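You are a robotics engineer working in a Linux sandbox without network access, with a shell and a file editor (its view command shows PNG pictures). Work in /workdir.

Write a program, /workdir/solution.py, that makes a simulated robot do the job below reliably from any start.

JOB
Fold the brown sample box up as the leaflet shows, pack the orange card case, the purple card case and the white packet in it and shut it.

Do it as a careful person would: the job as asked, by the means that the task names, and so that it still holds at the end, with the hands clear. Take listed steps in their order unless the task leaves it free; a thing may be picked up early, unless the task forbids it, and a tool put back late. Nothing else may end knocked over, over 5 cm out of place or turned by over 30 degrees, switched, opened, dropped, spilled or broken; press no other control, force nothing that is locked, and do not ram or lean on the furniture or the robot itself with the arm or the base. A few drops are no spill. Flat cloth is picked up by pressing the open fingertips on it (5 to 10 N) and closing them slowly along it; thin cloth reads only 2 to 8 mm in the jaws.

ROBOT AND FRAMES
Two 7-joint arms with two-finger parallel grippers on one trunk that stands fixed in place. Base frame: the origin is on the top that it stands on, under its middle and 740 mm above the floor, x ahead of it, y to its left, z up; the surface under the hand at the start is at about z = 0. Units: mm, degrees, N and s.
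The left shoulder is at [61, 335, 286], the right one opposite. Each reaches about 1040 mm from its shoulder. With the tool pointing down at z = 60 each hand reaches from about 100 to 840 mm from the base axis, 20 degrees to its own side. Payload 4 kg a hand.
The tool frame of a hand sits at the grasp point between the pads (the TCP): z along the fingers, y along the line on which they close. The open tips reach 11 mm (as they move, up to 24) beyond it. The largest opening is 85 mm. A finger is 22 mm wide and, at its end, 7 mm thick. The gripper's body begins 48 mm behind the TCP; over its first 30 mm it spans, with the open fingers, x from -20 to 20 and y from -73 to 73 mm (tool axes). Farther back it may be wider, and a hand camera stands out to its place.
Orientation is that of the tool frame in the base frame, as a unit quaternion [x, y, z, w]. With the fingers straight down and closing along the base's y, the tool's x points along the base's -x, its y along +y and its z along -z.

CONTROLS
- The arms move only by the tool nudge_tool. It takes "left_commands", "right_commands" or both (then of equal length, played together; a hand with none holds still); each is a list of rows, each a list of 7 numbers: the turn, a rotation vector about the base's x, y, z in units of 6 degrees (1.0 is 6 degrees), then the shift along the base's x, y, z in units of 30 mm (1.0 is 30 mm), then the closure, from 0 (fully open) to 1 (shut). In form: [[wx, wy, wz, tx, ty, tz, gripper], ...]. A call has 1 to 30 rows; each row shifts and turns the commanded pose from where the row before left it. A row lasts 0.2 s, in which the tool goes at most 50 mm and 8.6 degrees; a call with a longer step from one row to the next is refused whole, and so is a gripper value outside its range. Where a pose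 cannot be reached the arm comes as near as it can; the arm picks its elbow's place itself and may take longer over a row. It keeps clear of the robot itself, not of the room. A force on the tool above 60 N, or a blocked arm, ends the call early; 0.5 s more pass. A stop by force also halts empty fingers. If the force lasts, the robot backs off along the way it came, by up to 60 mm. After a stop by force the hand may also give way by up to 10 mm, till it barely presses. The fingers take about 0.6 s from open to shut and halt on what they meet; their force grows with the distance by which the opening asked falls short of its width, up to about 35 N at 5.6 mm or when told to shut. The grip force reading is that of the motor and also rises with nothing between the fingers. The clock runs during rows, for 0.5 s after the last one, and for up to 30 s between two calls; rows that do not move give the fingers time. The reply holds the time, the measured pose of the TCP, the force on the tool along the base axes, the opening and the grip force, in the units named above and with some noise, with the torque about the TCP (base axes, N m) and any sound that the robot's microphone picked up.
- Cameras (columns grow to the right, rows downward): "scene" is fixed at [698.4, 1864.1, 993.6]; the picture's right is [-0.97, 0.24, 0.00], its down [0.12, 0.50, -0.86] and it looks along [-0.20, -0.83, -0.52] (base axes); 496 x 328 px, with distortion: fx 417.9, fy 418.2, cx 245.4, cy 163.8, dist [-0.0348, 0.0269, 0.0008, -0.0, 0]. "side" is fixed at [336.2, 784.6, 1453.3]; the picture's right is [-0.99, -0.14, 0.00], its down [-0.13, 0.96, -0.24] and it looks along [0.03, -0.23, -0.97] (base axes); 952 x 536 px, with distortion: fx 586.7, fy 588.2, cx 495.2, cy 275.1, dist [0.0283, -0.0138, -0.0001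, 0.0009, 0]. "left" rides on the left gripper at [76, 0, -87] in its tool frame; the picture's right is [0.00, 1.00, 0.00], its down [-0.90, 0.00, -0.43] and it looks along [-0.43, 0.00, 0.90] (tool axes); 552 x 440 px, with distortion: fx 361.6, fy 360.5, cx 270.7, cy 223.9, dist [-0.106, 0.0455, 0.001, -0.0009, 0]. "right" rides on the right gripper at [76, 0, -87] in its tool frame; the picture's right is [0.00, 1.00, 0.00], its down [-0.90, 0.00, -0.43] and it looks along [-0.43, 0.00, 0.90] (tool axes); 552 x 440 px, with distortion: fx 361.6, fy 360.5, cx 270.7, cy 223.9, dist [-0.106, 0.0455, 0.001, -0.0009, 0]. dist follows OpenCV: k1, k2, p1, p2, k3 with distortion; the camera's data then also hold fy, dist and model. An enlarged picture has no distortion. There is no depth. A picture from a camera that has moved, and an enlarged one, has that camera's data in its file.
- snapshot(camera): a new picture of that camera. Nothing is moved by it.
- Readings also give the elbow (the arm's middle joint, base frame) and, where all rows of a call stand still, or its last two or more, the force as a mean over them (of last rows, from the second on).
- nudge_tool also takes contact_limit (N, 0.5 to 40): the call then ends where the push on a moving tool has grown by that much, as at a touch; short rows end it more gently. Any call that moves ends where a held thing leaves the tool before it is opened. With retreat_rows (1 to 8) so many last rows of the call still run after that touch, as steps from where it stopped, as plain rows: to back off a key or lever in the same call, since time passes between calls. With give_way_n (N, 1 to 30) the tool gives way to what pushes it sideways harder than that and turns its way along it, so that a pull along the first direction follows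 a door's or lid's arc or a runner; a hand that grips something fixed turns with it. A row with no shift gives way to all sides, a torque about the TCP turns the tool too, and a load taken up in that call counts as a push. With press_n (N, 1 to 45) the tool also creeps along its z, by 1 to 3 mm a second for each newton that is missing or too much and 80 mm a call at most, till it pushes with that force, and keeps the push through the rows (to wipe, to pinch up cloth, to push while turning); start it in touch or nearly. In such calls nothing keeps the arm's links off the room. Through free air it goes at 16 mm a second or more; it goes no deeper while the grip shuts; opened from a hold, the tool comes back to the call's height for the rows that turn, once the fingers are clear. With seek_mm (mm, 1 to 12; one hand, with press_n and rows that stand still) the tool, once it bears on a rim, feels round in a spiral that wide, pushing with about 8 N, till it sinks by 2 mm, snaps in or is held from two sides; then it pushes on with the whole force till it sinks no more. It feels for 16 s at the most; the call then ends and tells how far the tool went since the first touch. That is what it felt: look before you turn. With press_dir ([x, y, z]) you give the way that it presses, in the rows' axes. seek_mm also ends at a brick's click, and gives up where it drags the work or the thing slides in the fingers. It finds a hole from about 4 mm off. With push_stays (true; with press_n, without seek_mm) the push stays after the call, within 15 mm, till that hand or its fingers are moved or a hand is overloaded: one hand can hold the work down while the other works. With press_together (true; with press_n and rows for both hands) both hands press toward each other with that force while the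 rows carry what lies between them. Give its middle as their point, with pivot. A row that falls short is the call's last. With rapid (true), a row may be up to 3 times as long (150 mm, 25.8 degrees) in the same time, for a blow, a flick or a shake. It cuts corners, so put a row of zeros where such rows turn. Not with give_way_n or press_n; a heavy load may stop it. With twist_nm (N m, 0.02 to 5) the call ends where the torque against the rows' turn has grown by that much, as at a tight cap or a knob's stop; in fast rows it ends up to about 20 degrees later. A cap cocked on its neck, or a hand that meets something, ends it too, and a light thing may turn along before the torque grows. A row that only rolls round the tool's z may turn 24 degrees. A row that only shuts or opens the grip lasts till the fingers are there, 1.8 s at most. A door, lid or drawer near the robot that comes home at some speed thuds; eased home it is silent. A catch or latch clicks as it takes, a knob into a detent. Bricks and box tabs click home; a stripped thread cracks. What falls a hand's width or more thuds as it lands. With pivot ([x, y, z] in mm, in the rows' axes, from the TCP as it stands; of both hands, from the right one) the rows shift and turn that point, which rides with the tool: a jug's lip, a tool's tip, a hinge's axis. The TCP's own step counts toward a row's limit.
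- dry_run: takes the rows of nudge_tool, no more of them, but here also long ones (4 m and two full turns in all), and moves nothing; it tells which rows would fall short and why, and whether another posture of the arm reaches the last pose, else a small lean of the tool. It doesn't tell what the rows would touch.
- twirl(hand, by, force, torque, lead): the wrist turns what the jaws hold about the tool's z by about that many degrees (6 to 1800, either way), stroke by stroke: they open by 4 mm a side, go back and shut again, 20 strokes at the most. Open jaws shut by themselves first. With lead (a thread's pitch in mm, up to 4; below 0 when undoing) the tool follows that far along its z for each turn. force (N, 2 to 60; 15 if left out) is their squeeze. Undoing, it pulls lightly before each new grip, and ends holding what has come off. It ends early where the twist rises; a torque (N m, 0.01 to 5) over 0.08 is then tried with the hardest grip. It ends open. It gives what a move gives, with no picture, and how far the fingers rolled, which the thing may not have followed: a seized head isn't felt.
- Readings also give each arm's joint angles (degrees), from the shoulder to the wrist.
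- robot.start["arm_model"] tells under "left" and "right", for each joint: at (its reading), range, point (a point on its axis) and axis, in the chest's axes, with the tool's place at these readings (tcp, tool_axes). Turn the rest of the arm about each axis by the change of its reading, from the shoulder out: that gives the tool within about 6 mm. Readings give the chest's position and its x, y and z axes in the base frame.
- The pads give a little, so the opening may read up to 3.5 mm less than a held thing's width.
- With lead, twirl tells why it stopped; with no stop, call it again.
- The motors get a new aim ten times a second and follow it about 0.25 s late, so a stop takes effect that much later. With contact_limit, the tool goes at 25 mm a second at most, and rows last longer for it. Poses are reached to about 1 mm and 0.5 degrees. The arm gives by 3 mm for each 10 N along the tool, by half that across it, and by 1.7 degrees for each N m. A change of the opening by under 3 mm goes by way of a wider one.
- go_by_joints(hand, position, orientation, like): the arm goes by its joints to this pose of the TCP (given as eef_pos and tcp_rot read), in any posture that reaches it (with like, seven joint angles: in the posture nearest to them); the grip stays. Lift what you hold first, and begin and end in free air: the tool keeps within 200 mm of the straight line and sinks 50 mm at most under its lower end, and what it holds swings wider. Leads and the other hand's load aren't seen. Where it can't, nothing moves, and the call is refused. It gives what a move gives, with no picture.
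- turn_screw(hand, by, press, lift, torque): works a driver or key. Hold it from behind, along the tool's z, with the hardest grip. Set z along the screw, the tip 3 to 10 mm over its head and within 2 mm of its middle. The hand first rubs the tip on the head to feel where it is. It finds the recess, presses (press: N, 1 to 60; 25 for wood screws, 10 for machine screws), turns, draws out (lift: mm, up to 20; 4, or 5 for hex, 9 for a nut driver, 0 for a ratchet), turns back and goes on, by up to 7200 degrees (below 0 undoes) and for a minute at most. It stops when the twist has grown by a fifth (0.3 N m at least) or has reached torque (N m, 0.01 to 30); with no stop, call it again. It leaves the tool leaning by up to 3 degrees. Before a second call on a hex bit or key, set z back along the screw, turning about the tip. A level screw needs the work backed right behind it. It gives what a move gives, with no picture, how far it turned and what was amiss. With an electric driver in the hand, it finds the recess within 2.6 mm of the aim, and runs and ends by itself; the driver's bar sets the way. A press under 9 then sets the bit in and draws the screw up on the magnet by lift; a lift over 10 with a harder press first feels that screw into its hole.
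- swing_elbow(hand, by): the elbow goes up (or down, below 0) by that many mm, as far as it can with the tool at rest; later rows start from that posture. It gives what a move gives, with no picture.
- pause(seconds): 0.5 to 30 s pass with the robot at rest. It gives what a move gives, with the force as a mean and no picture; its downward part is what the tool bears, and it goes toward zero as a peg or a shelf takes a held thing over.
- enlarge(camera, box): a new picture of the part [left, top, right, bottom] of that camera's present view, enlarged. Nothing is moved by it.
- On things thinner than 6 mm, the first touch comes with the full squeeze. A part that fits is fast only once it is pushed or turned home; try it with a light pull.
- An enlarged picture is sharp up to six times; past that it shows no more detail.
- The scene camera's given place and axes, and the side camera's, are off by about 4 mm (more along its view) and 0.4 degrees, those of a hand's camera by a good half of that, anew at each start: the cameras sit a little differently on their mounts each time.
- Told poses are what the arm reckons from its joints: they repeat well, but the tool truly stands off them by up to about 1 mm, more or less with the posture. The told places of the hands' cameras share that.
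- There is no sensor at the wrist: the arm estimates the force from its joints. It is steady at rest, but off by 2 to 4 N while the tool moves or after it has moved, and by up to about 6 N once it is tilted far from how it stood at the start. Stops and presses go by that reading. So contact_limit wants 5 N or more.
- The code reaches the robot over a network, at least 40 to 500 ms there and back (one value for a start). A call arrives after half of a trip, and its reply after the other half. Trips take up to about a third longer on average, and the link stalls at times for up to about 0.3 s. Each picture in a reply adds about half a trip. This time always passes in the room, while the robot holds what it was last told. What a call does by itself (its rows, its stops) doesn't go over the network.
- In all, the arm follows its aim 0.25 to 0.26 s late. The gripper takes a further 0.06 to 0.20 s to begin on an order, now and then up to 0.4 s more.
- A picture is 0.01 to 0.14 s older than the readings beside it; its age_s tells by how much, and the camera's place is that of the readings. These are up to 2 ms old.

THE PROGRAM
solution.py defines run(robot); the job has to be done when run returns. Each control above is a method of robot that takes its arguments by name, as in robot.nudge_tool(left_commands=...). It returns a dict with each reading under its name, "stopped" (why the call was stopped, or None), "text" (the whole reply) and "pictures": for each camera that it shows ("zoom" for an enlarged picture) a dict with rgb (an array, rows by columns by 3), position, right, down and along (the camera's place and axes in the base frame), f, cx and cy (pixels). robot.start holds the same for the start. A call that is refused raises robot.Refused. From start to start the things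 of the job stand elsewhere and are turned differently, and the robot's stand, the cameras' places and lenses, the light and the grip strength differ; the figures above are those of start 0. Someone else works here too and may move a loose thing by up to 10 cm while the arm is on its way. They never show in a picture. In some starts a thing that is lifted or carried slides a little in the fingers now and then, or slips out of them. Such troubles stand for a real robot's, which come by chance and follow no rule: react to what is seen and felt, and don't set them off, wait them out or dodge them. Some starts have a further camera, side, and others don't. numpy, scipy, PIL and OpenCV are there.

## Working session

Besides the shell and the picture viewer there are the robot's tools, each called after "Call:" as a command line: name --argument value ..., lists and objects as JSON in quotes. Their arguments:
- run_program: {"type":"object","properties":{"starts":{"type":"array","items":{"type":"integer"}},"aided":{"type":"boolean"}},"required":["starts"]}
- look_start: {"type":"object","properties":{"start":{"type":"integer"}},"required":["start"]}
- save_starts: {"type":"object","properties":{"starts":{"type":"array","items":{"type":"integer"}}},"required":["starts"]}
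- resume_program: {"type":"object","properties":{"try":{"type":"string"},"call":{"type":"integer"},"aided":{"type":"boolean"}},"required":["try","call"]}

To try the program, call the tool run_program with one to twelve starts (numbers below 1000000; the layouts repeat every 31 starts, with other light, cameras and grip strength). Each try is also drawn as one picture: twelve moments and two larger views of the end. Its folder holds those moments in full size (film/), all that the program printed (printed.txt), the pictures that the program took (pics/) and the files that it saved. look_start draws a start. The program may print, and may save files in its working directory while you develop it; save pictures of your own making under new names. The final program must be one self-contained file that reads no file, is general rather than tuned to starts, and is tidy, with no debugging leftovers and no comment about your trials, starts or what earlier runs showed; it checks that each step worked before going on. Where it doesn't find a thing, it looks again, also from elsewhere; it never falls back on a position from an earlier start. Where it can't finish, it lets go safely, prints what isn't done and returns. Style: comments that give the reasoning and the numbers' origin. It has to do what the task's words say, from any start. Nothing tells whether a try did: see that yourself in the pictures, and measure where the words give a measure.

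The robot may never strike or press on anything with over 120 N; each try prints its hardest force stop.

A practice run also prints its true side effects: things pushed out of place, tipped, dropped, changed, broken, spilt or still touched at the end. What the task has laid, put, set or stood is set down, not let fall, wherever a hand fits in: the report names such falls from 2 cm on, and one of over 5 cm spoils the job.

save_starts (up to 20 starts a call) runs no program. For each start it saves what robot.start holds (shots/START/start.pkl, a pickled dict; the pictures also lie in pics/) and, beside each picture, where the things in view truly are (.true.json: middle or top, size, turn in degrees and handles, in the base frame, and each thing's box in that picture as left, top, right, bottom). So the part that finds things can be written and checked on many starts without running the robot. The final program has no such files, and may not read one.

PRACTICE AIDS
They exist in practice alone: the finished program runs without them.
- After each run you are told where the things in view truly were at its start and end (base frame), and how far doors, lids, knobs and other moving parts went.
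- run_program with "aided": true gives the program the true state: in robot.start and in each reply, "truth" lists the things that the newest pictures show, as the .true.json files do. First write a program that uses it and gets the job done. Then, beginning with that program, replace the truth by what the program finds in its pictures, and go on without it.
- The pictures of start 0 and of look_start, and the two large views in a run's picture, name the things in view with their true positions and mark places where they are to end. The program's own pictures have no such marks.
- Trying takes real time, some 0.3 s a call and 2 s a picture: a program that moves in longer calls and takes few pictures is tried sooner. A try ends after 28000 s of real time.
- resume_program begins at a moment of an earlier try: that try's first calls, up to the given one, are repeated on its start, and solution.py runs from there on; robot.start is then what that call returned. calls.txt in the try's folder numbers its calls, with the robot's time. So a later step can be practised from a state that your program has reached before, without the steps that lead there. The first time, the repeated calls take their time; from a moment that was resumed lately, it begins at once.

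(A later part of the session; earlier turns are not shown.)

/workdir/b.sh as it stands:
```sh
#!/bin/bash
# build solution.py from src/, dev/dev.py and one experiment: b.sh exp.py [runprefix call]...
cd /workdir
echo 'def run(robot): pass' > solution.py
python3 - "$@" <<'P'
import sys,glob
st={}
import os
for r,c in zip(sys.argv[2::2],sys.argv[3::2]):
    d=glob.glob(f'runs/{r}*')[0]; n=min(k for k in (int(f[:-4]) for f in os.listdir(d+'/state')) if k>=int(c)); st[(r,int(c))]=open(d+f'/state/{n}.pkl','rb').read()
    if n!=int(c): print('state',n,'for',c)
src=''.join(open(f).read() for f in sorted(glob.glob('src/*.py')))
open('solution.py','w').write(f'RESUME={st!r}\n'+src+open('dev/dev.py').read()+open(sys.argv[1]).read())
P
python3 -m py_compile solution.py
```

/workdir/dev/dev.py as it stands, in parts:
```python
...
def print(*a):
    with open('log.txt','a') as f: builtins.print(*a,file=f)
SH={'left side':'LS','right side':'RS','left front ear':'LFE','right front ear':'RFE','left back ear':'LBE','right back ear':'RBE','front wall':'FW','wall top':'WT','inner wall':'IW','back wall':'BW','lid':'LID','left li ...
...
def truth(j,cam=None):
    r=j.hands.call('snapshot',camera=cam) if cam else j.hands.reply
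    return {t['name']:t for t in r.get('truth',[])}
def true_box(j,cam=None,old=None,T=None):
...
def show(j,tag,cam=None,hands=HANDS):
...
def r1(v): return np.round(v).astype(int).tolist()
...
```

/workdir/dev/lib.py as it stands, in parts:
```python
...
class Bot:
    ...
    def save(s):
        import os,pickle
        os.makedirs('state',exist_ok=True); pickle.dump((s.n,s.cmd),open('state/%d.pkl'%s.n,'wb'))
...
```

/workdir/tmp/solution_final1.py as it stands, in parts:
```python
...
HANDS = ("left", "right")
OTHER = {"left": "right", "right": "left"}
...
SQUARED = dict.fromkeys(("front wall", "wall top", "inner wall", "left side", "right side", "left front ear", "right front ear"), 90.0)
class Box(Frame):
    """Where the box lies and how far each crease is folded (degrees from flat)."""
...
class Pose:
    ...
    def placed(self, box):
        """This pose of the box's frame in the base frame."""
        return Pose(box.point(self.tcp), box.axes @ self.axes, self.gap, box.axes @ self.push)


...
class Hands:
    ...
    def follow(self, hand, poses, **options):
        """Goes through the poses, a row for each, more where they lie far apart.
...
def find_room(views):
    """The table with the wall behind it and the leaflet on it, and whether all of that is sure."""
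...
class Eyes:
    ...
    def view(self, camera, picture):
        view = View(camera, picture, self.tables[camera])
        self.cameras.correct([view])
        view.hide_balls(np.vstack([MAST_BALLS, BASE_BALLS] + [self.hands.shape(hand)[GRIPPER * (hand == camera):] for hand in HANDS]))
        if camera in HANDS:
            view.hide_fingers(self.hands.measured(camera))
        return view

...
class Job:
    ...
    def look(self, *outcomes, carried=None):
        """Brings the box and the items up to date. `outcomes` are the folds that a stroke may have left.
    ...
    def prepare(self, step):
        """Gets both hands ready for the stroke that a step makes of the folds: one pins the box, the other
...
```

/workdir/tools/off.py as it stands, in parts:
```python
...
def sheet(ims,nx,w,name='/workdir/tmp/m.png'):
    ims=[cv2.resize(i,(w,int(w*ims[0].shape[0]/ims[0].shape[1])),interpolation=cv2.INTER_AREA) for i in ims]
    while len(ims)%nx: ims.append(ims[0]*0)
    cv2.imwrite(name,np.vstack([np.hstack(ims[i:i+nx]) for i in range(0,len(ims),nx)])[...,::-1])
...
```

View /workdir/tmp/sheet.png

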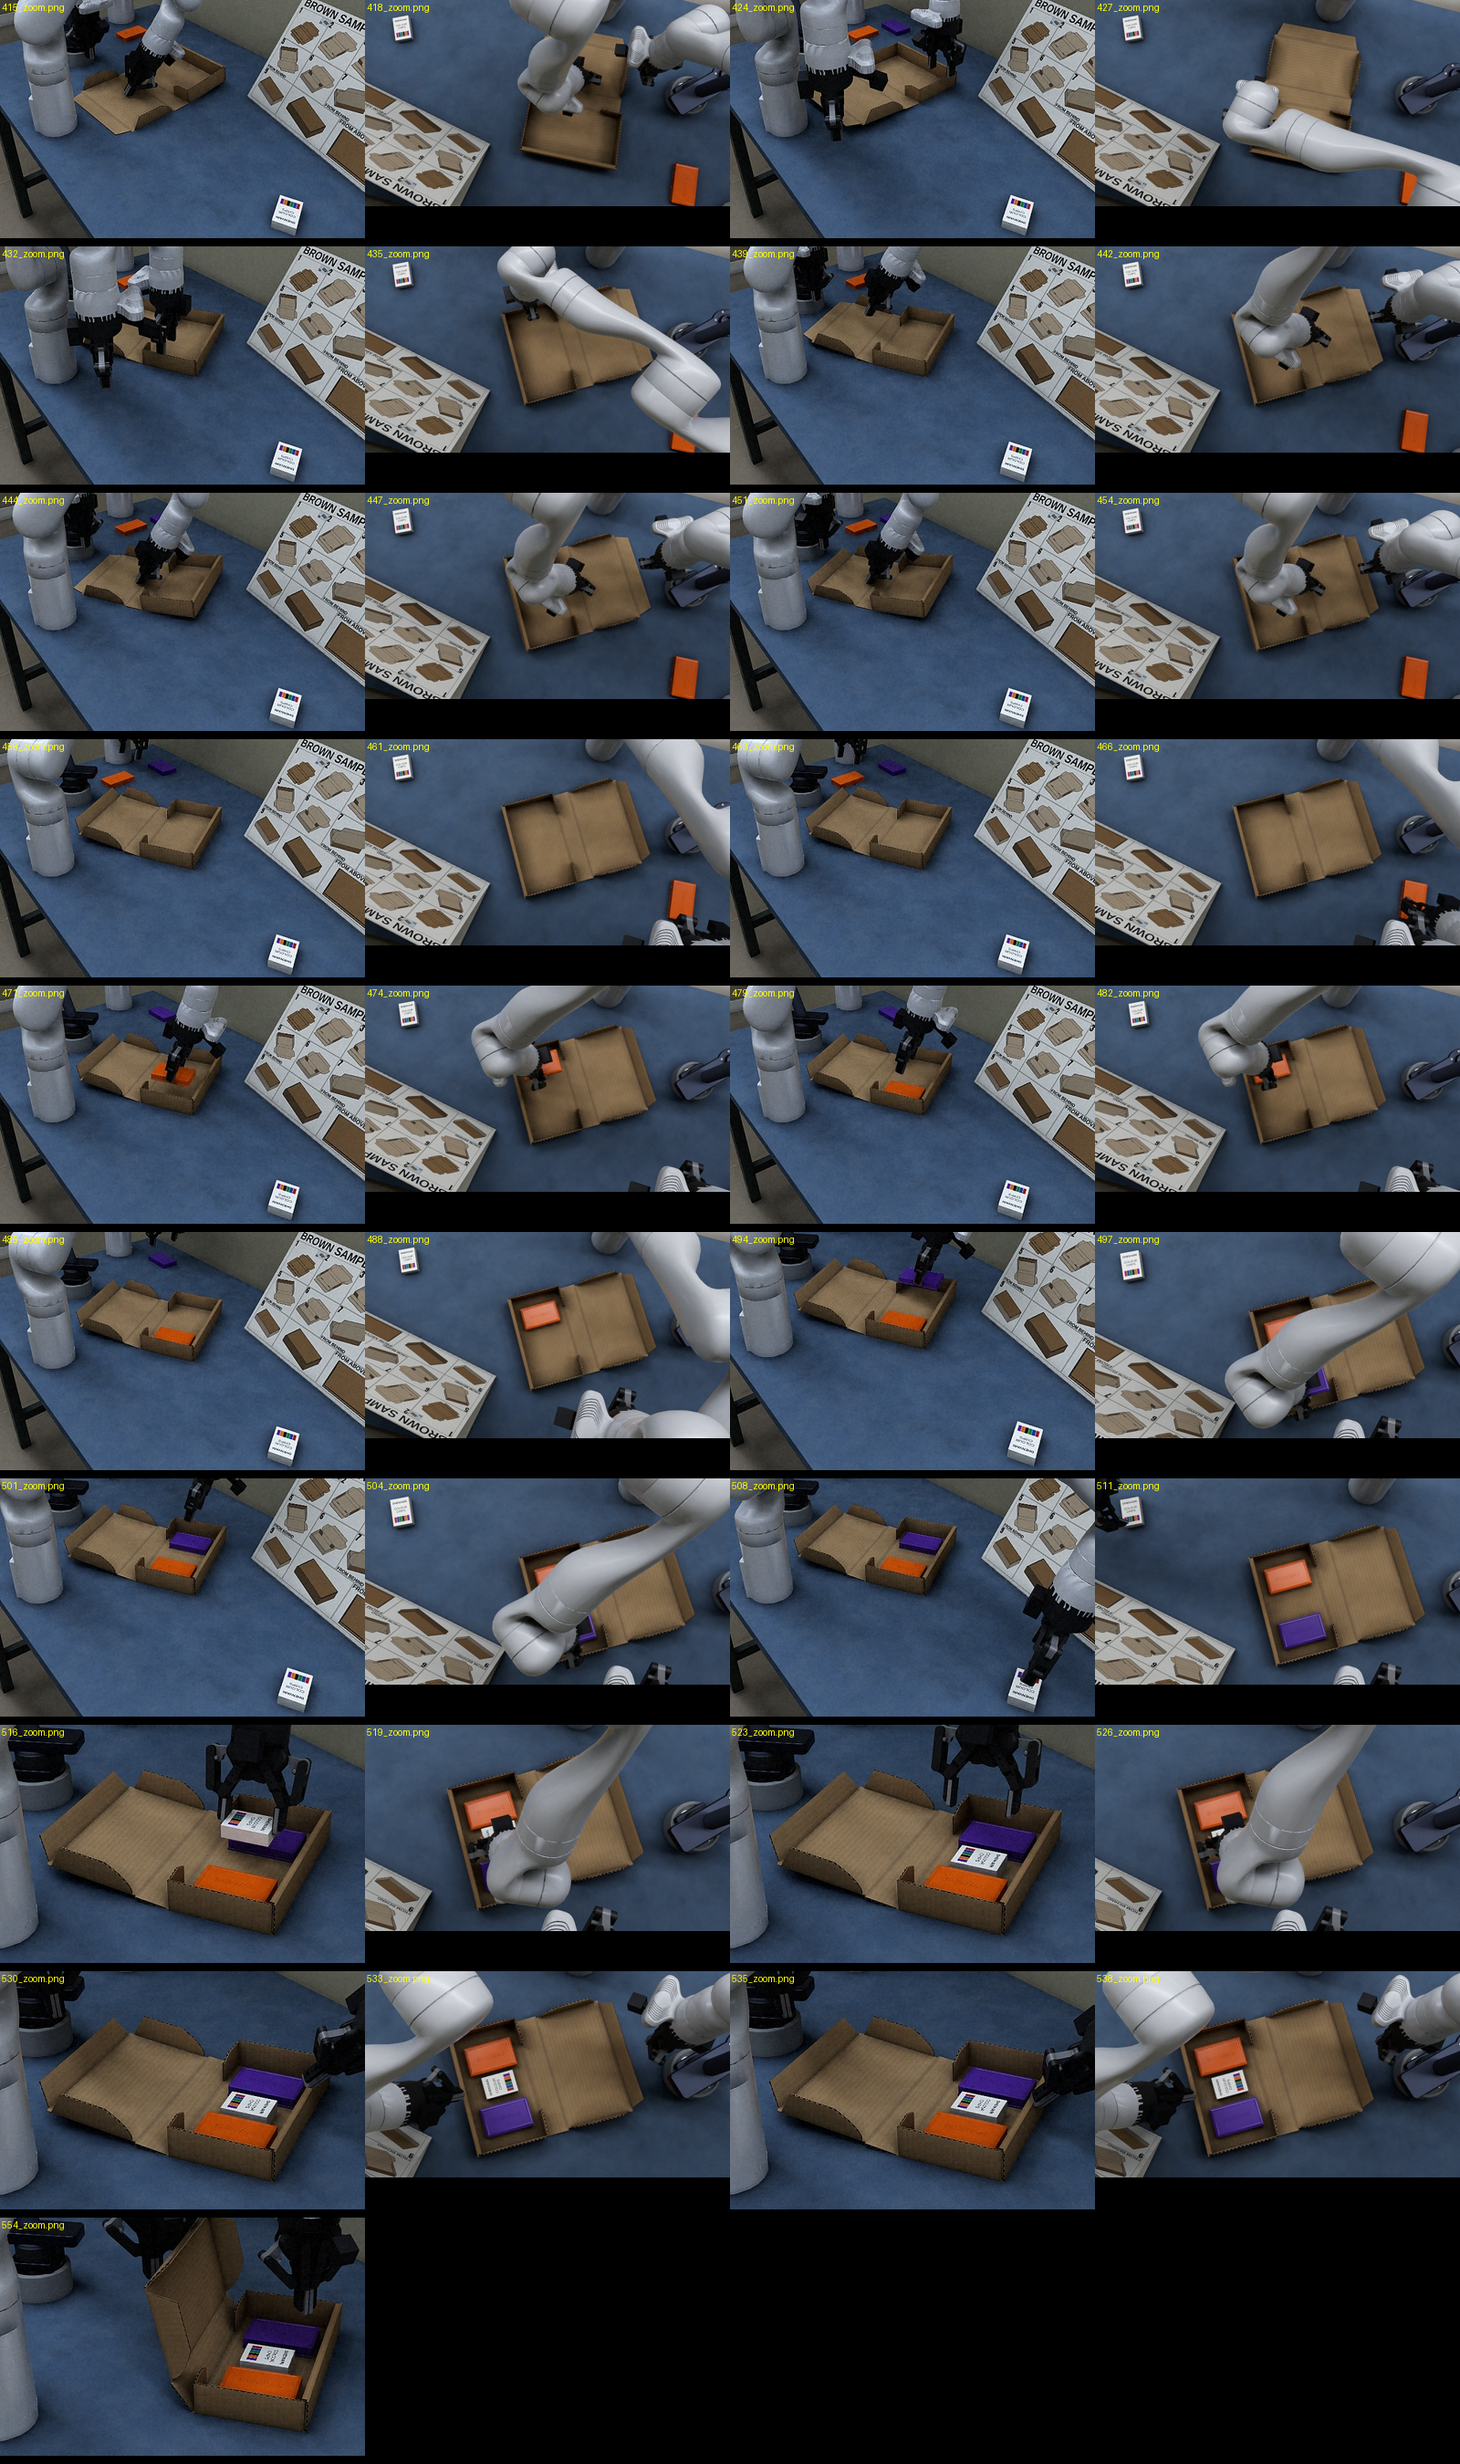

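```bash
cd /workdir && cat > tmp/sheet3.py <<'E'
import sys,os
from PIL import Image, ImageDraw
fs=sys.argv[2:]; cols=int(sys.argv[1])
W,H=1500//cols,int(1500//cols*.72)
rows=(len(fs)+cols-1)//cols
S=Image.new('RGB',(W*cols,H*rows))
for i,f in enumerate(fs):
    im=Image.open(f).convert('RGB'); s=min(W/im.width,H/im.height); im=im.resize((int(im.width*s),int(im.height*s)),Image.LANCZOS)
    ImageDraw.Draw(im).text((2,2),f[-28:],fill=(255,255,0))
    S.paste(im,(W*(i%cols),H*(i//cols)))
S.save('tmp/sheet.png')
E
R=runs/102_start317; timeout 60 python3 tmp/sheet3.py 2 $R/pics/535_zoom.png $R/pics/536_right.png $R/film/09_757s.png $R/film/10_840s.png; cat $R/pics/536_right.json | head -c 600; sed -n '/^class Duet/,/^# ------/p' solution.py; sed -n '/^class Hands/,/^# ------/p' solution.py
```

```text
{"position": [522.4, -270.0, 91.3], "right": [-0.6912, -0.5512, 0.4675], "down": [-0.0197, 0.6609, 0.7502], "along": [-0.7224, 0.5093, -0.4677], "f": 361.6, "cx": 270.7, "cy": 223.9, "fy": 360.5, "dist": [-0.106, 0.0455, 0.001, -0.0009, 0], "model": "radial", "age_s": 0.02}class Duet:
    """A fold in which the hands take turns. `leading` and `answering` are the choices for each,
    as lists of paths; an answer begins with the pose that pins the box, clear of the `stage`."""

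    def __init__(self, name, folds, leading, answering, push, stage, leaves):
        self.name, self.folds, self.push, self.leaves, self.stage = name, folds, np.array(push, float), leaves, stage
        self.parts = [(choices, Paths(sum(choices, []))) for choices in (leading, answering)]

    @staticmethod
    def choices(hand, part, box, room, least):
        choices, paths = part
        reach = paths.reach(hand, box, room, least)
        for number, legs in enumerate(choices):
            found = [reach.get(number * len(legs) + i) for i in range(len(legs))]
            if all(found):
                yield [balls for _, _, balls in found], min(free for free, _, _ in found), found[0][1], legs

    def share(self, box, room, held=None, least=0.0, enough=math.inf):
        best = Share(least)
        card = box.folded(self.stage).cloud()
        card = as_balls(card[card[:, 2] > WALL + 15])
        for worker in HANDS:
            leads = list(self.choices(worker, self.parts[0], box, room, best.score))
            answers = [(balls, min(free, gaps(balls[0][:, :GRIPPER], card).min() + 20), cost, legs)
                       for balls, free, cost, legs in self.choices(OTHER[worker], self.parts[1], box, room, best.score)] if leads else []
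            pairs = [(min(lead[1], answer[1]), lead[2] + answer[2], lead, answer) for lead in leads for answer in answers]
            for free, cost, lead, answer in sorted(pairs, key=lambda pair: -rating(*pair[:2])):
                turns = [answer[0][0], *itertools.chain(*zip(lead[0], answer[0][1:]))]
                for waiting, moving in zip(turns, turns[1:]):
                    if rating(free, cost) > best.score:
                        free = min(free, gaps(moving, waiting[-1]).min() + 8)
                if rating(free, cost) > best.score:
                    best = Share(rating(free, cost), worker, answer[3][0][0], list(itertools.chain(*zip(lead[3], answer[3][1:]))))
                    if best.score >= enough:
                        return best
        return best if best.worker else Share(0.0)


# ---------------------------------------------------------------- the folding strokes (box frame)
class Hands:
    """Sends rows to the robot and keeps track of the commanded poses."""

    def __init__(self, robot):
        self.robot = robot
        self.reply = robot.start
        self.aim = {hand: self.measured(hand) for hand in HANDS}
        self.lead = dict.fromkeys(HANDS, NO_PUSH)       # how far beyond its aim a pushing hand is sent
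        self.clicks = 0
        self.chains = {hand: Chain(robot.start["arm_model"][hand], np.array(robot.start["chest position"])) for hand in HANDS}

    def measured(self, hand):
        return Pose(self.reply[hand + "_eef_pos"], Rotation.from_quat(self.reply[hand + "_tcp_rot"]).as_matrix(),
                    np.clip(self.reply[hand + "_finger_gap"], 0, FULL_GAP))

    def force(self, hand):
        return np.array(self.reply[hand + "_wrist_force"], float)

    def shape(self, hand):
        """The arm's balls as it stands."""
        pose = self.measured(hand)
        return arm_shape(hand, pose.tcp, pose.axes, pose.gap, np.array(self.reply[hand + "_elbow"], float))[0][0]

    def call(self, name, **arguments):
        reply = getattr(self.robot, name)(**arguments)
        if "left_eef_pos" in reply:
            self.reply = reply
        self.clicks += sum(line.count("click") for line in reply["text"].splitlines() if line.startswith("heard"))
        return reply

    def follow(self, hand, poses, **options):
        """Goes through the poses, a row for each, more where they lie far apart.
        Returns None, or the reason why the hand stopped or fell short."""
        leads = [NO_PUSH] * len(poses)
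        if any(pose.push.any() for pose in poses):
            postures = self.chains[hand].rehearse(self.reply[hand + "_joint angles"], [self.aim[hand], *poses])[1:]
            leads = list(map(yielding, postures, poses))
        path = [self.aim[hand].shifted(self.lead[hand])]
        for pose, lead in zip(poses, leads):
            path += between(path[-1], pose.shifted(lead), 49.0, 8.5)
        for first in range(0, len(path) - 1, 30):
            part = path[first:first + 31]
            rows = [[*map(float, turn_vector(b.axes @ a.axes.T) / 6), *map(float, (b.tcp - a.tcp) / 30),
                     float(np.clip(1 - b.gap / FULL_GAP, 0, 1))] for a, b in zip(part, part[1:])]
            reply = self.call("nudge_tool", **{hand + "_commands": rows}, **options)
            if reply["stopped"] or "out of reach" in reply["text"]:
                self.aim[hand] = part[-1]
                self.resume(hand)
                return reply["stopped"] or "out of reach"
        if poses:
            self.aim[hand], self.lead[hand] = poses[-1], leads[-1]
        return None

    def resume(self, hand):
        """After a stop the robot takes the measured pose as the commanded one."""
        self.aim[hand], self.lead[hand] = self.measured(hand).opened(self.aim[hand].gap), NO_PUSH

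    def go(self, hand, pose, step=45.0, **options):
        return self.follow(hand, between(self.aim[hand], pose, step), **options)

    def traverse(self, hand, poses, room):
        """Follows a route through free air. Routes are planned with the elbow at its highest, so it
        is swung back up wherever it would drift far, or toward the room or the other arm."""
        other, swung = self.shape(OTHER[hand]), False
        while poses:
            postures = self.chains[hand].rehearse(self.reply[hand + "_joint angles"], [self.aim[hand], *poses])[1:]
            elbows = np.array([points[3] for points, _ in postures])
            planned, _ = shape_of(hand, poses)
            real, _ = shape_of(hand, poses, elbows)
            drift = np.linalg.norm(elbows - planned[:, ELBOW, :3], axis=1)
            free = [np.minimum(room.gaps(balls), gaps(balls, other)) for balls in (real, planned)]
            risky = np.flatnonzero((drift > 150) | (free[0] < np.minimum(free[1] - 8, 25)))
            count = max(int(swung), risky[0] - 1) if len(risky) else len(poses)
            part, poses = poses[:count], poses[count:]
            stop = self.follow(hand, part + part[-1:])
            if stop:
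                return stop
            if poses or np.linalg.norm(self.reply[hand + "_elbow"] - planned[-1, ELBOW, :3]) > 45:
                self.call("swing_elbow", hand=hand, by=250)
                swung = True
            # At rest in free air the reading is the truth; later rows are steps from it.
            self.aim[hand] = self.measured(hand).opened(self.aim[hand].gap)
        return None


# ---------------------------------------------------------------- pictures
```

View /workdir/tmp/sheet.png

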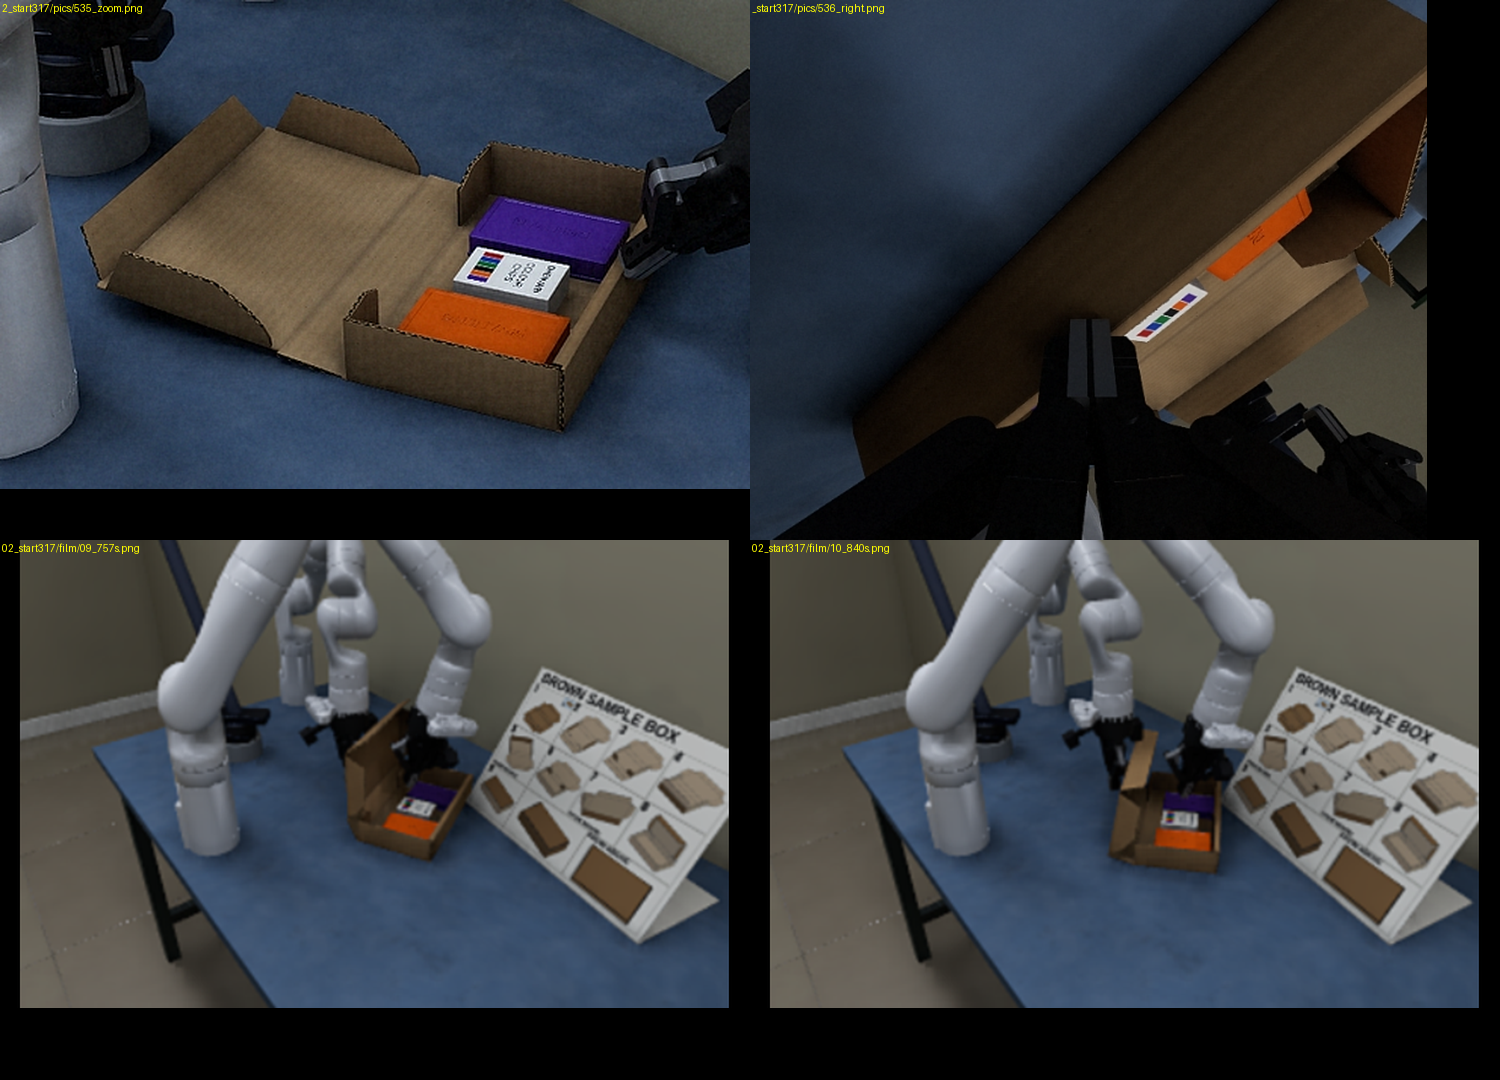

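```bash
cd /workdir && cat > dev/t6.py <<'E'
LIMIT=1500
def fresh(robot):
    robot.start['pictures']={}
    for c in('scene','right','left','side'):
        try: robot.start['pictures'][c]=robot.snapshot(camera=c)['pictures'][c]
        except robot.Refused: pass
    j=Job(robot)
    T={}
    for c in robot.start['pictures']: T.update(truth(j,c))
    j.box=true_box(j,None,Box(0,0,0,{**SQUARED,'left back ear':89,'right back ear':89,'left lid wing':87,'right lid wing':87,'lid flap':50,'back wall':9,'lid':3}),T)
    print('true',{SH[k]:round(v,1) for k,v in j.box.folds.items() if k in SH},j.box.origin,j.box.yaw)
    j.items={}
    views=[j.eyes.view(c,p) for c,p in j.eyes.whole.items()]
    j.room,sure=find_room([v for v in views if v.camera not in HANDS]); print('room',sure)
    return j
def main(robot):
    j=fresh(robot); H=j.hands; Job.settle=lambda j,u:None
    j.look()
    stroke,plan=j.prepare(closing_duet)
    print('seen',{SH[k]:round(v,1) for k,v in j.box.folds.items() if k in SH})
    show(j,'ready','side')
    for n,(hand,leg) in enumerate(zip(itertools.cycle((plan.worker,OTHER[plan.worker])),plan.legs)):
        if hand!=plan.worker: j.held=None
        way=[p.placed(j.box) for p in leg]; k=5 if n==0 else 100
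        for i in range(0,len(way),k):
            r=H.follow(hand,way[i:i+k]); truth(j,'side')
            show(j,f'leg {n} row {i+k}/{len(way)} {r} aim {r1(leg[i:i+k][-1].tip)}')
    show(j,'end','side')
E
./b.sh dev/t6.py
```

```text
(no output)
```

Call:
resume_program --try "102_start317" --call 541 --aided true

```text
start 317: the program ran to its end; ended at 779 s after 67 calls; force stops 0; side effects: none; picture: runs/103_start317/film.png
truly, at the start (base frame, mm): brown sample box middle [259.0, -411.0, 2.0], turned -54.0 degrees; orange card case middle [107.0, -51.0, 9.0], turned -44.0 degrees; brown sample box inside top [261.0, -410.0, 3.0], turned -54.0 degrees; purple card case middle [166.0, -138.0, 9.0], turned -13.0 degrees; white packet middle [299.0, 54.0, 10.0], turned -118.0 degrees; brown sample box right back ear middle [420.0, -472.0, 2.0], turned to 0.0 degrees (shut 90.0, open 0.0); brown sample box right side middle [344.0, -528.0, 2.0], turned to 0.0 degrees (shut 90.0, open 0.0); brown sample box right lid wing middle [489.0, -410.0, 2.0], turned to 0.0 degrees (shut 90.0, open 0.0); leaflet middle [720.0, -263.0, 133.0], turned -55.0 degrees; brown sample box lid flap middle [476.0, -253.0, 2.0], turned to 0.0 degrees (shut 90.0, open 0.0); brown sample box right front ear middle [266.0, -584.0, 2.0], turned to -0.0 degrees (shut 90.0, open 0.0); brown sample box back wall middle [336.0, -356.0, 2.0], turned to -0.0 degrees (shut 90.0, open 0.0); brown sample box lid middle [408.0, -303.0, 2.0], turned to -0.0 degrees (shut 90.0, open 0.0); brown sample box left lid wing middle [331.0, -193.0, 2.0], turned to 0.0 degrees (shut 90.0, open 0.0); brown sample box front wall middle [183.0, -466.0, 2.0], turned to -0.0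 degrees (shut 90.0, open 0.0); brown sample box wall top middle [162.0, -481.0, 2.0], turned to -0.0 degrees (shut 90.0, open 0.0)
truly, at the end (base frame, mm): brown sample box middle [428.0, -203.0, 2.0], turned 74.0 degrees; orange card case middle [416.0, -265.0, 12.0], turned -104.0 degrees; brown sample box inside top [426.0, -203.0, 3.0], turned 74.0 degrees; purple card case middle [454.0, -146.0, 12.0], turned 72.0 degrees; white packet middle [424.0, -204.0, 13.0], turned -107.0 degrees; brown sample box lid flap middle [299.0, -166.0, 176.0], turned to 54.0 degrees (shut 90.0, open 0.0); brown sample box lid middle [310.0, -169.0, 98.0], turned to 22.1 degrees (shut 90.0, open 0.0); brown sample box wall top middle [494.0, -222.0, 47.0], turned to 86.1 degrees (shut 90.0, open 0.0); brown sample box inner wall middle [490.0, -221.0, 25.0], turned to 92.9 degrees (shut 90.0, open 0.0); brown sample box front wall middle [497.0, -223.0, 24.0], turned to 89.4 degrees (shut 90.0, open 0.0); brown sample box back wall middle [345.0, -179.0, 19.0], turned to 48.8 degrees (shut 90.0, open 0.0); brown sample box right back ear middle [388.0, -91.0, 24.0], turned to 86.7 degrees (shut 90.0, open 0.0); brown sample box left back ear middle [334.0, -276.0, 24.0], turned to 86.5 degrees (shut 90.0, open 0.0); brown sample box right side middle [462.0, -86.0, 24.0], turned to 89.0 degrees (shut 90.0, open 0.0); brown sample box left side middle [394.0, -320.0, 24.0], turned to 89.5 degrees (shut 90.0, open 0.0); brown sample box left lid wing middle [291.0, -287.0, 107.0], turned to 86.1 degrees (shut 90.0, open 0.0)
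truly, parts that move: brown sample box right back ear turns from 90 (shut) to 0 (open) degrees: 0 at the start, -33 to 142.5 on the way, 86.7 at the end; brown sample box right side turns from 90 (shut) to 0 (open) degrees: 0 at the start, 0 to 147.9 on the way, 89 at the end; brown sample box right lid wing turns from 90 (shut) to 0 (open) degrees: 0 at the start, 0 to 87.8 on the way, 74.8 at the end; brown sample box lid flap turns from 90 (shut) to 0 (open) degrees: 0 at the start, 0 to 101.9 on the way, 54 at the end; brown sample box right front ear turns from 90 (shut) to 0 (open) degrees: -0 at the start, -32.9 to 132.3 on the way, 89.6 at the end; brown sample box back wall turns from 90 (shut) to 0 (open) degrees: -0 at the start, -0.4 to 91.9 on the way, 48.8 at the end; brown sample box lid turns from 90 (shut) to 0 (open) degrees: -0 at the start, -0.2 to 42.9 on the way, 22.1 at the end; brown sample box left lid wing turns from 90 (shut) to 0 (open) degrees: 0 at the start, 0 to 86.2 on the way, 86.1 at the end
```

```bash
cd /workdir; cat runs/103*/log.txt | cut -c1-260
```

```text
true {'FW': 89.4, 'WT': 86.6, 'IW': 92.5, 'BW': 48.0, 'LID': 22.0, 'FL': 54.4, 'LS': 89.8, 'LFE': 90.0, 'LBE': 89, 'LW': 86.1, 'RS': 89.5, 'RFE': 90.0, 'RBE': 86.6, 'RW': 75.6} [ 359.8 -184.     0. ] 74.5
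room True
[8] look t=723 d[0.9, 0.8] -0.1 box [359.3, -183.0] y74.4 FW=90 WT=90 IW=90 BW=49 LID=22 FL=54 LS=90 LFE=90 LBE=88 LW=86 RS=90 RFE=90 RBE=86 RW=76 cpu 0
[8] == step 0
[14] look t=728 d[-0.1, -0.1] -0.0 box [359.4, -183.1] y74.4  cpu 0
[19] look t=731 d[-0.0, 0.2] 0.0 box [359.2, -183.1] y74.4 LBE=85 f[0, -8, 23] cpu 0
[19]    plan lid 24 worker left cam 136 hold [0, -72, 48] z[0.0, 0.67, -0.74] cpu 1
seen {'FW': np.float64(90.0), 'WT': np.float64(90.0), 'IW': np.float64(90.0), 'BW': np.float64(48.8), 'LID': np.float64(21.5), 'FL': np.float64(53.4), 'LS': np.float64(89.7), 'LFE': np.float64(90.0), 'LBE': np.float64(84.9), 'LW': np.float64(85.5), 'RS': np.fl
[20] ready t=731 box [359.8, -184.0] y74.5 FW=91 WT=86 IW=93 BW=48 LID=22 FL=54 LS=90 LW=86 RS=90 RBE=87 RW=76 | l [-0.2, 181.5, 167.3] f[1, 1, 2] | r [-0.1, -72.4, 46.5] f[0, -8, 23]
[22] leg 0 row 5/56 None aim [0, 162, 143] d[-0.8, -0.8] 0.1  | l [0.6, 162.4, 142.8] f[0, 2, 2] | r [-0.1, -72.3, 46.5] f[0, -8, 23]
[24] leg 0 row 10/56 None aim [0, 135, 150] d[-0.9, -0.4] 0.1 BW=56 | l [-0.2, 133.9, 150.4] f[-1, 0, 1] | r [-0.1, -72.1, 46.5] f[0, -7, 23]
[26] leg 0 row 15/56 None aim [0, 107, 127] d[-0.9, -0.2] 0.1 BW=63 LID=25 | l [0.6, 105.9, 127.7] f[1, 1, 1] | r [-0.2, -72.2, 46.4] f[0, -7, 22]
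[28] leg 0 row 20/56 None aim [0, 92, 85] d[-0.7, 0.1] -0.2 BW=72 LID=28 LS=0 LBE=88 | l [1.1, 89.0, 85.3] f[-1, 1, 2] | r [-0.1, -72.3, 46.2] f[0, -7, 22]
[30] leg 0 row 25/56 None aim [0, 90, 52] d[-0.7, 0.1] -0.2 BW=83 LBE=89 RBE=89 | l [2.1, 84.8, 52.1] f[-1, 3, 4] | r [-0.1, -72.4, 46.1] f[0, -8, 22]
[32] leg 0 row 30/56 None aim [0, 82, 52] d[-0.7, 0.1] -0.2 BW=90 LBE=90 RBE=90 | l [2.7, 77.8, 50.6] f[-1, 5, 4] | r [-0.1, -72.3, 46.1] f[0, -8, 22]
[34] leg 0 row 35/56 None aim [0, 78, 52] d[-0.7, 0.1] -0.2 LID=30 | l [2.6, 77.0, 50.4] f[0, 8, 7] | r [-0.1, -72.3, 46.1] f[0, -7, 22]
[36] leg 0 row 40/56 None aim [0, 77, 51] d[-0.7, 0.1] -0.2 LID=33 LBE=93 RBE=93 | l [2.5, 76.5, 50.1] f[1, 9, 11] | r [-0.1, -72.3, 46.1] f[0, -8, 22]
[38] leg 0 row 45/56 None aim [0, 76, 50] d[-0.7, 0.1] -0.2 LID=35 LBE=96 RBE=96 | l [2.5, 76.1, 49.6] f[1, 9, 14] | r [-0.1, -72.3, 46.1] f[0, -7, 22]
[40] leg 0 row 50/56 None aim [0, 59, 60] d[-1.5, -1.2] 0.3 BW=92 LID=42 LBE=111 RBE=111 | l [1.2, 68.7, 54.6] f[1, 18, 5] | r [-0.3, -73.6, 46.4] f[0, -9, 22]
[42] leg 0 row 55/56 None aim [0, 31, 78] d[-1.3, -4.3] 0.6 TILT8 LBE=119 RBE=120 | l [-1.3, 49.7, 78.6] f[4, 32, 14] | r [-0.6, -81.0, 45.4] f[1, -21, 19]
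[44] leg 0 row 60/56 None aim [0, 25, 82] d[-2.0, -5.6] 0.6 TILT10 LS=90 LBE=124 RS=0 RBE=124 | l [-2.1, 44.7, 83.2] f[3, 32, 16] | r [-1.0, -82.8, 45.2] f[1, -24, 19]
[46] leg 1 row 100/10 None aim [0, -95, 123] d[-0.4, -71.1] -0.9 FW=89 BW=70 LID=26 LS=0 LBE=88 RS=89 RBE=88 | l [0.9, 24.8, 79.3] f[1, 0, 1] | r [0.2, -94.3, 123.1] f[0, 0, 1]
[48] leg 2 row 100/2 None aim [0, 21, 76] d[-0.4, -71.1] -0.9 BW=72 LID=28 | l [0.7, 21.4, 73.6] f[1, 1, 2] | r [0.2, -94.3, 123.1] f[0, 0, 1]
[50] leg 3 row 100/8 None aim [0, -80, 88] d[-0.4, -71.1] -0.9  | l [0.8, 21.4, 73.4] f[1, 1, 1] | r [0.5, -77.3, 87.6] f[0, 0, 1]
[52] leg 4 row 100/13 None aim [0, 76, 52] d[-0.4, -71.1] -0.9 BW=63 LID=25 LBE=88 RBE=87 | l [1.1, 77.5, 46.5] f[0, 0, 0] | r [0.4, -77.7, 87.7] f[0, 0, 1]
[54] leg 5 row 100/7 None aim [0, -67, 72] d[-0.4, -71.1] -0.9 LS=90 RW=0 | l [1.1, 77.6, 46.4] f[1, -1, 0] | r [0.3, -63.1, 71.1] f[0, -1, 1]
[56] leg 6 row 100/3 None aim [0, 76, 52] d[-0.4, -71.1] -0.9 BW=62 | l [5.2, 80.2, 35.0] f[0, 0, 0] | r [0.1, -63.1, 71.1] f[0, -1, 1]
[58] leg 7 row 100/29 None aim [0, -47, 67] d[-0.4, -71.1] -0.9 LS=0 RW=75 | l [4.6, 80.1, 35.7] f[1, 1, 0] | r [0.6, -46.0, 67.3] f[0, 0, 0]
[60] leg 8 row 100/7 None aim [0, 146, 102] d[-0.9, -71.6] -0.6 BW=49 LID=22 LS=90 LBE=86 RW=0 | l [0.1, 146.1, 101.9] f[-1, 0, 2] | r [0.6, -45.9, 67.5] f[0, 0, 1]
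[62] leg 9 row 100/27 None aim [0, -68, 99] d[-0.9, -71.6] -0.6  | l [-0.1, 145.9, 101.4] f[-1, 0, 1] | r [0.0, -67.4, 98.9] f[0, 1, 0]
[63] end t=779 box [428.0, -203.2] y73.8 FW=89 WT=86 IW=93 BW=49 LID=22 FL=54 LS=90 LBE=86 LW=86 RS=89 RBE=87 | l [-0.1, 145.9, 101.4] f[-1, 0, 1] | r [0.0, -67.4, 98.9] f[0, 1, 0]
```

```bash
cd /workdir; awk '$1>=470 && $1<=548 {printf "%s:%s:%s  ", $1,$2,substr($4,1,3)} END{print ""}' runs/102_start317/calls.txt; grep -l "LBE=1[01][0-9] RBE=1" runs/*/log.txt | head -20
```

```text
470:614.2:nud  471:618.2:nud  472:618.3:enl  473:618.5:sna  474:618.6:sna  475:618.7:enl  476:621.3:nud  477:622.7:nud  478:624.3:nud  479:624.4:enl  480:624.5:sna  481:624.6:sna  482:624.8:enl  483:629.7:nud  484:631.0:swi  485:633.9:nud  486:634.0:enl  487:634.1:sna  488:634.2:sna  489:634.3:enl  490:636.5:nud  491:636.6:enl  492:636.7:sna  493:636.8:sna  494:637.0:enl  495:643.8:nud  496:650.4:nud  497:657.0:nud  498:657.7:nud  499:660.3:nud  500:661.3:nud  501:663.5:nud  502:666.6:nud  503:668.6:nud  504:669.8:nud  505:676.2:nud  506:678.1:nud  507:684.1:nud  508:684.2:enl  509:684.4:sna  510:684.5:sna  511:684.6:enl  512:692.6:nud  513:693.5:swi  514:694.5:nud  515:695.4:swi  516:696.4:nud  517:697.2:swi  518:698.2:nud  519:698.3:enl  520:698.4:sna  521:698.6:sna  522:698.7:enl  523:707.3:nud  524:707.3:enl  525:707.5:sna  526:707.7:sna  527:707.8:enl  528:710.4:nud  529:712.0:nud  530:713.4:nud  531:714.5:nud  532:714.6:enl  533:714.7:sna  534:714.9:sna  535:715.0:enl  536:717.2:nud  537:722.8:nud  538:722.9:enl  539:723.0:sna  540:723.1:sna  541:723.3:enl  542:725.7:nud  543:726.5:nud  544:726.6:enl  545:726.7:sna  546:726.8:sna  547:727.0:enl  548:733.8:nud  
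runs/103_start317/log.txt
```

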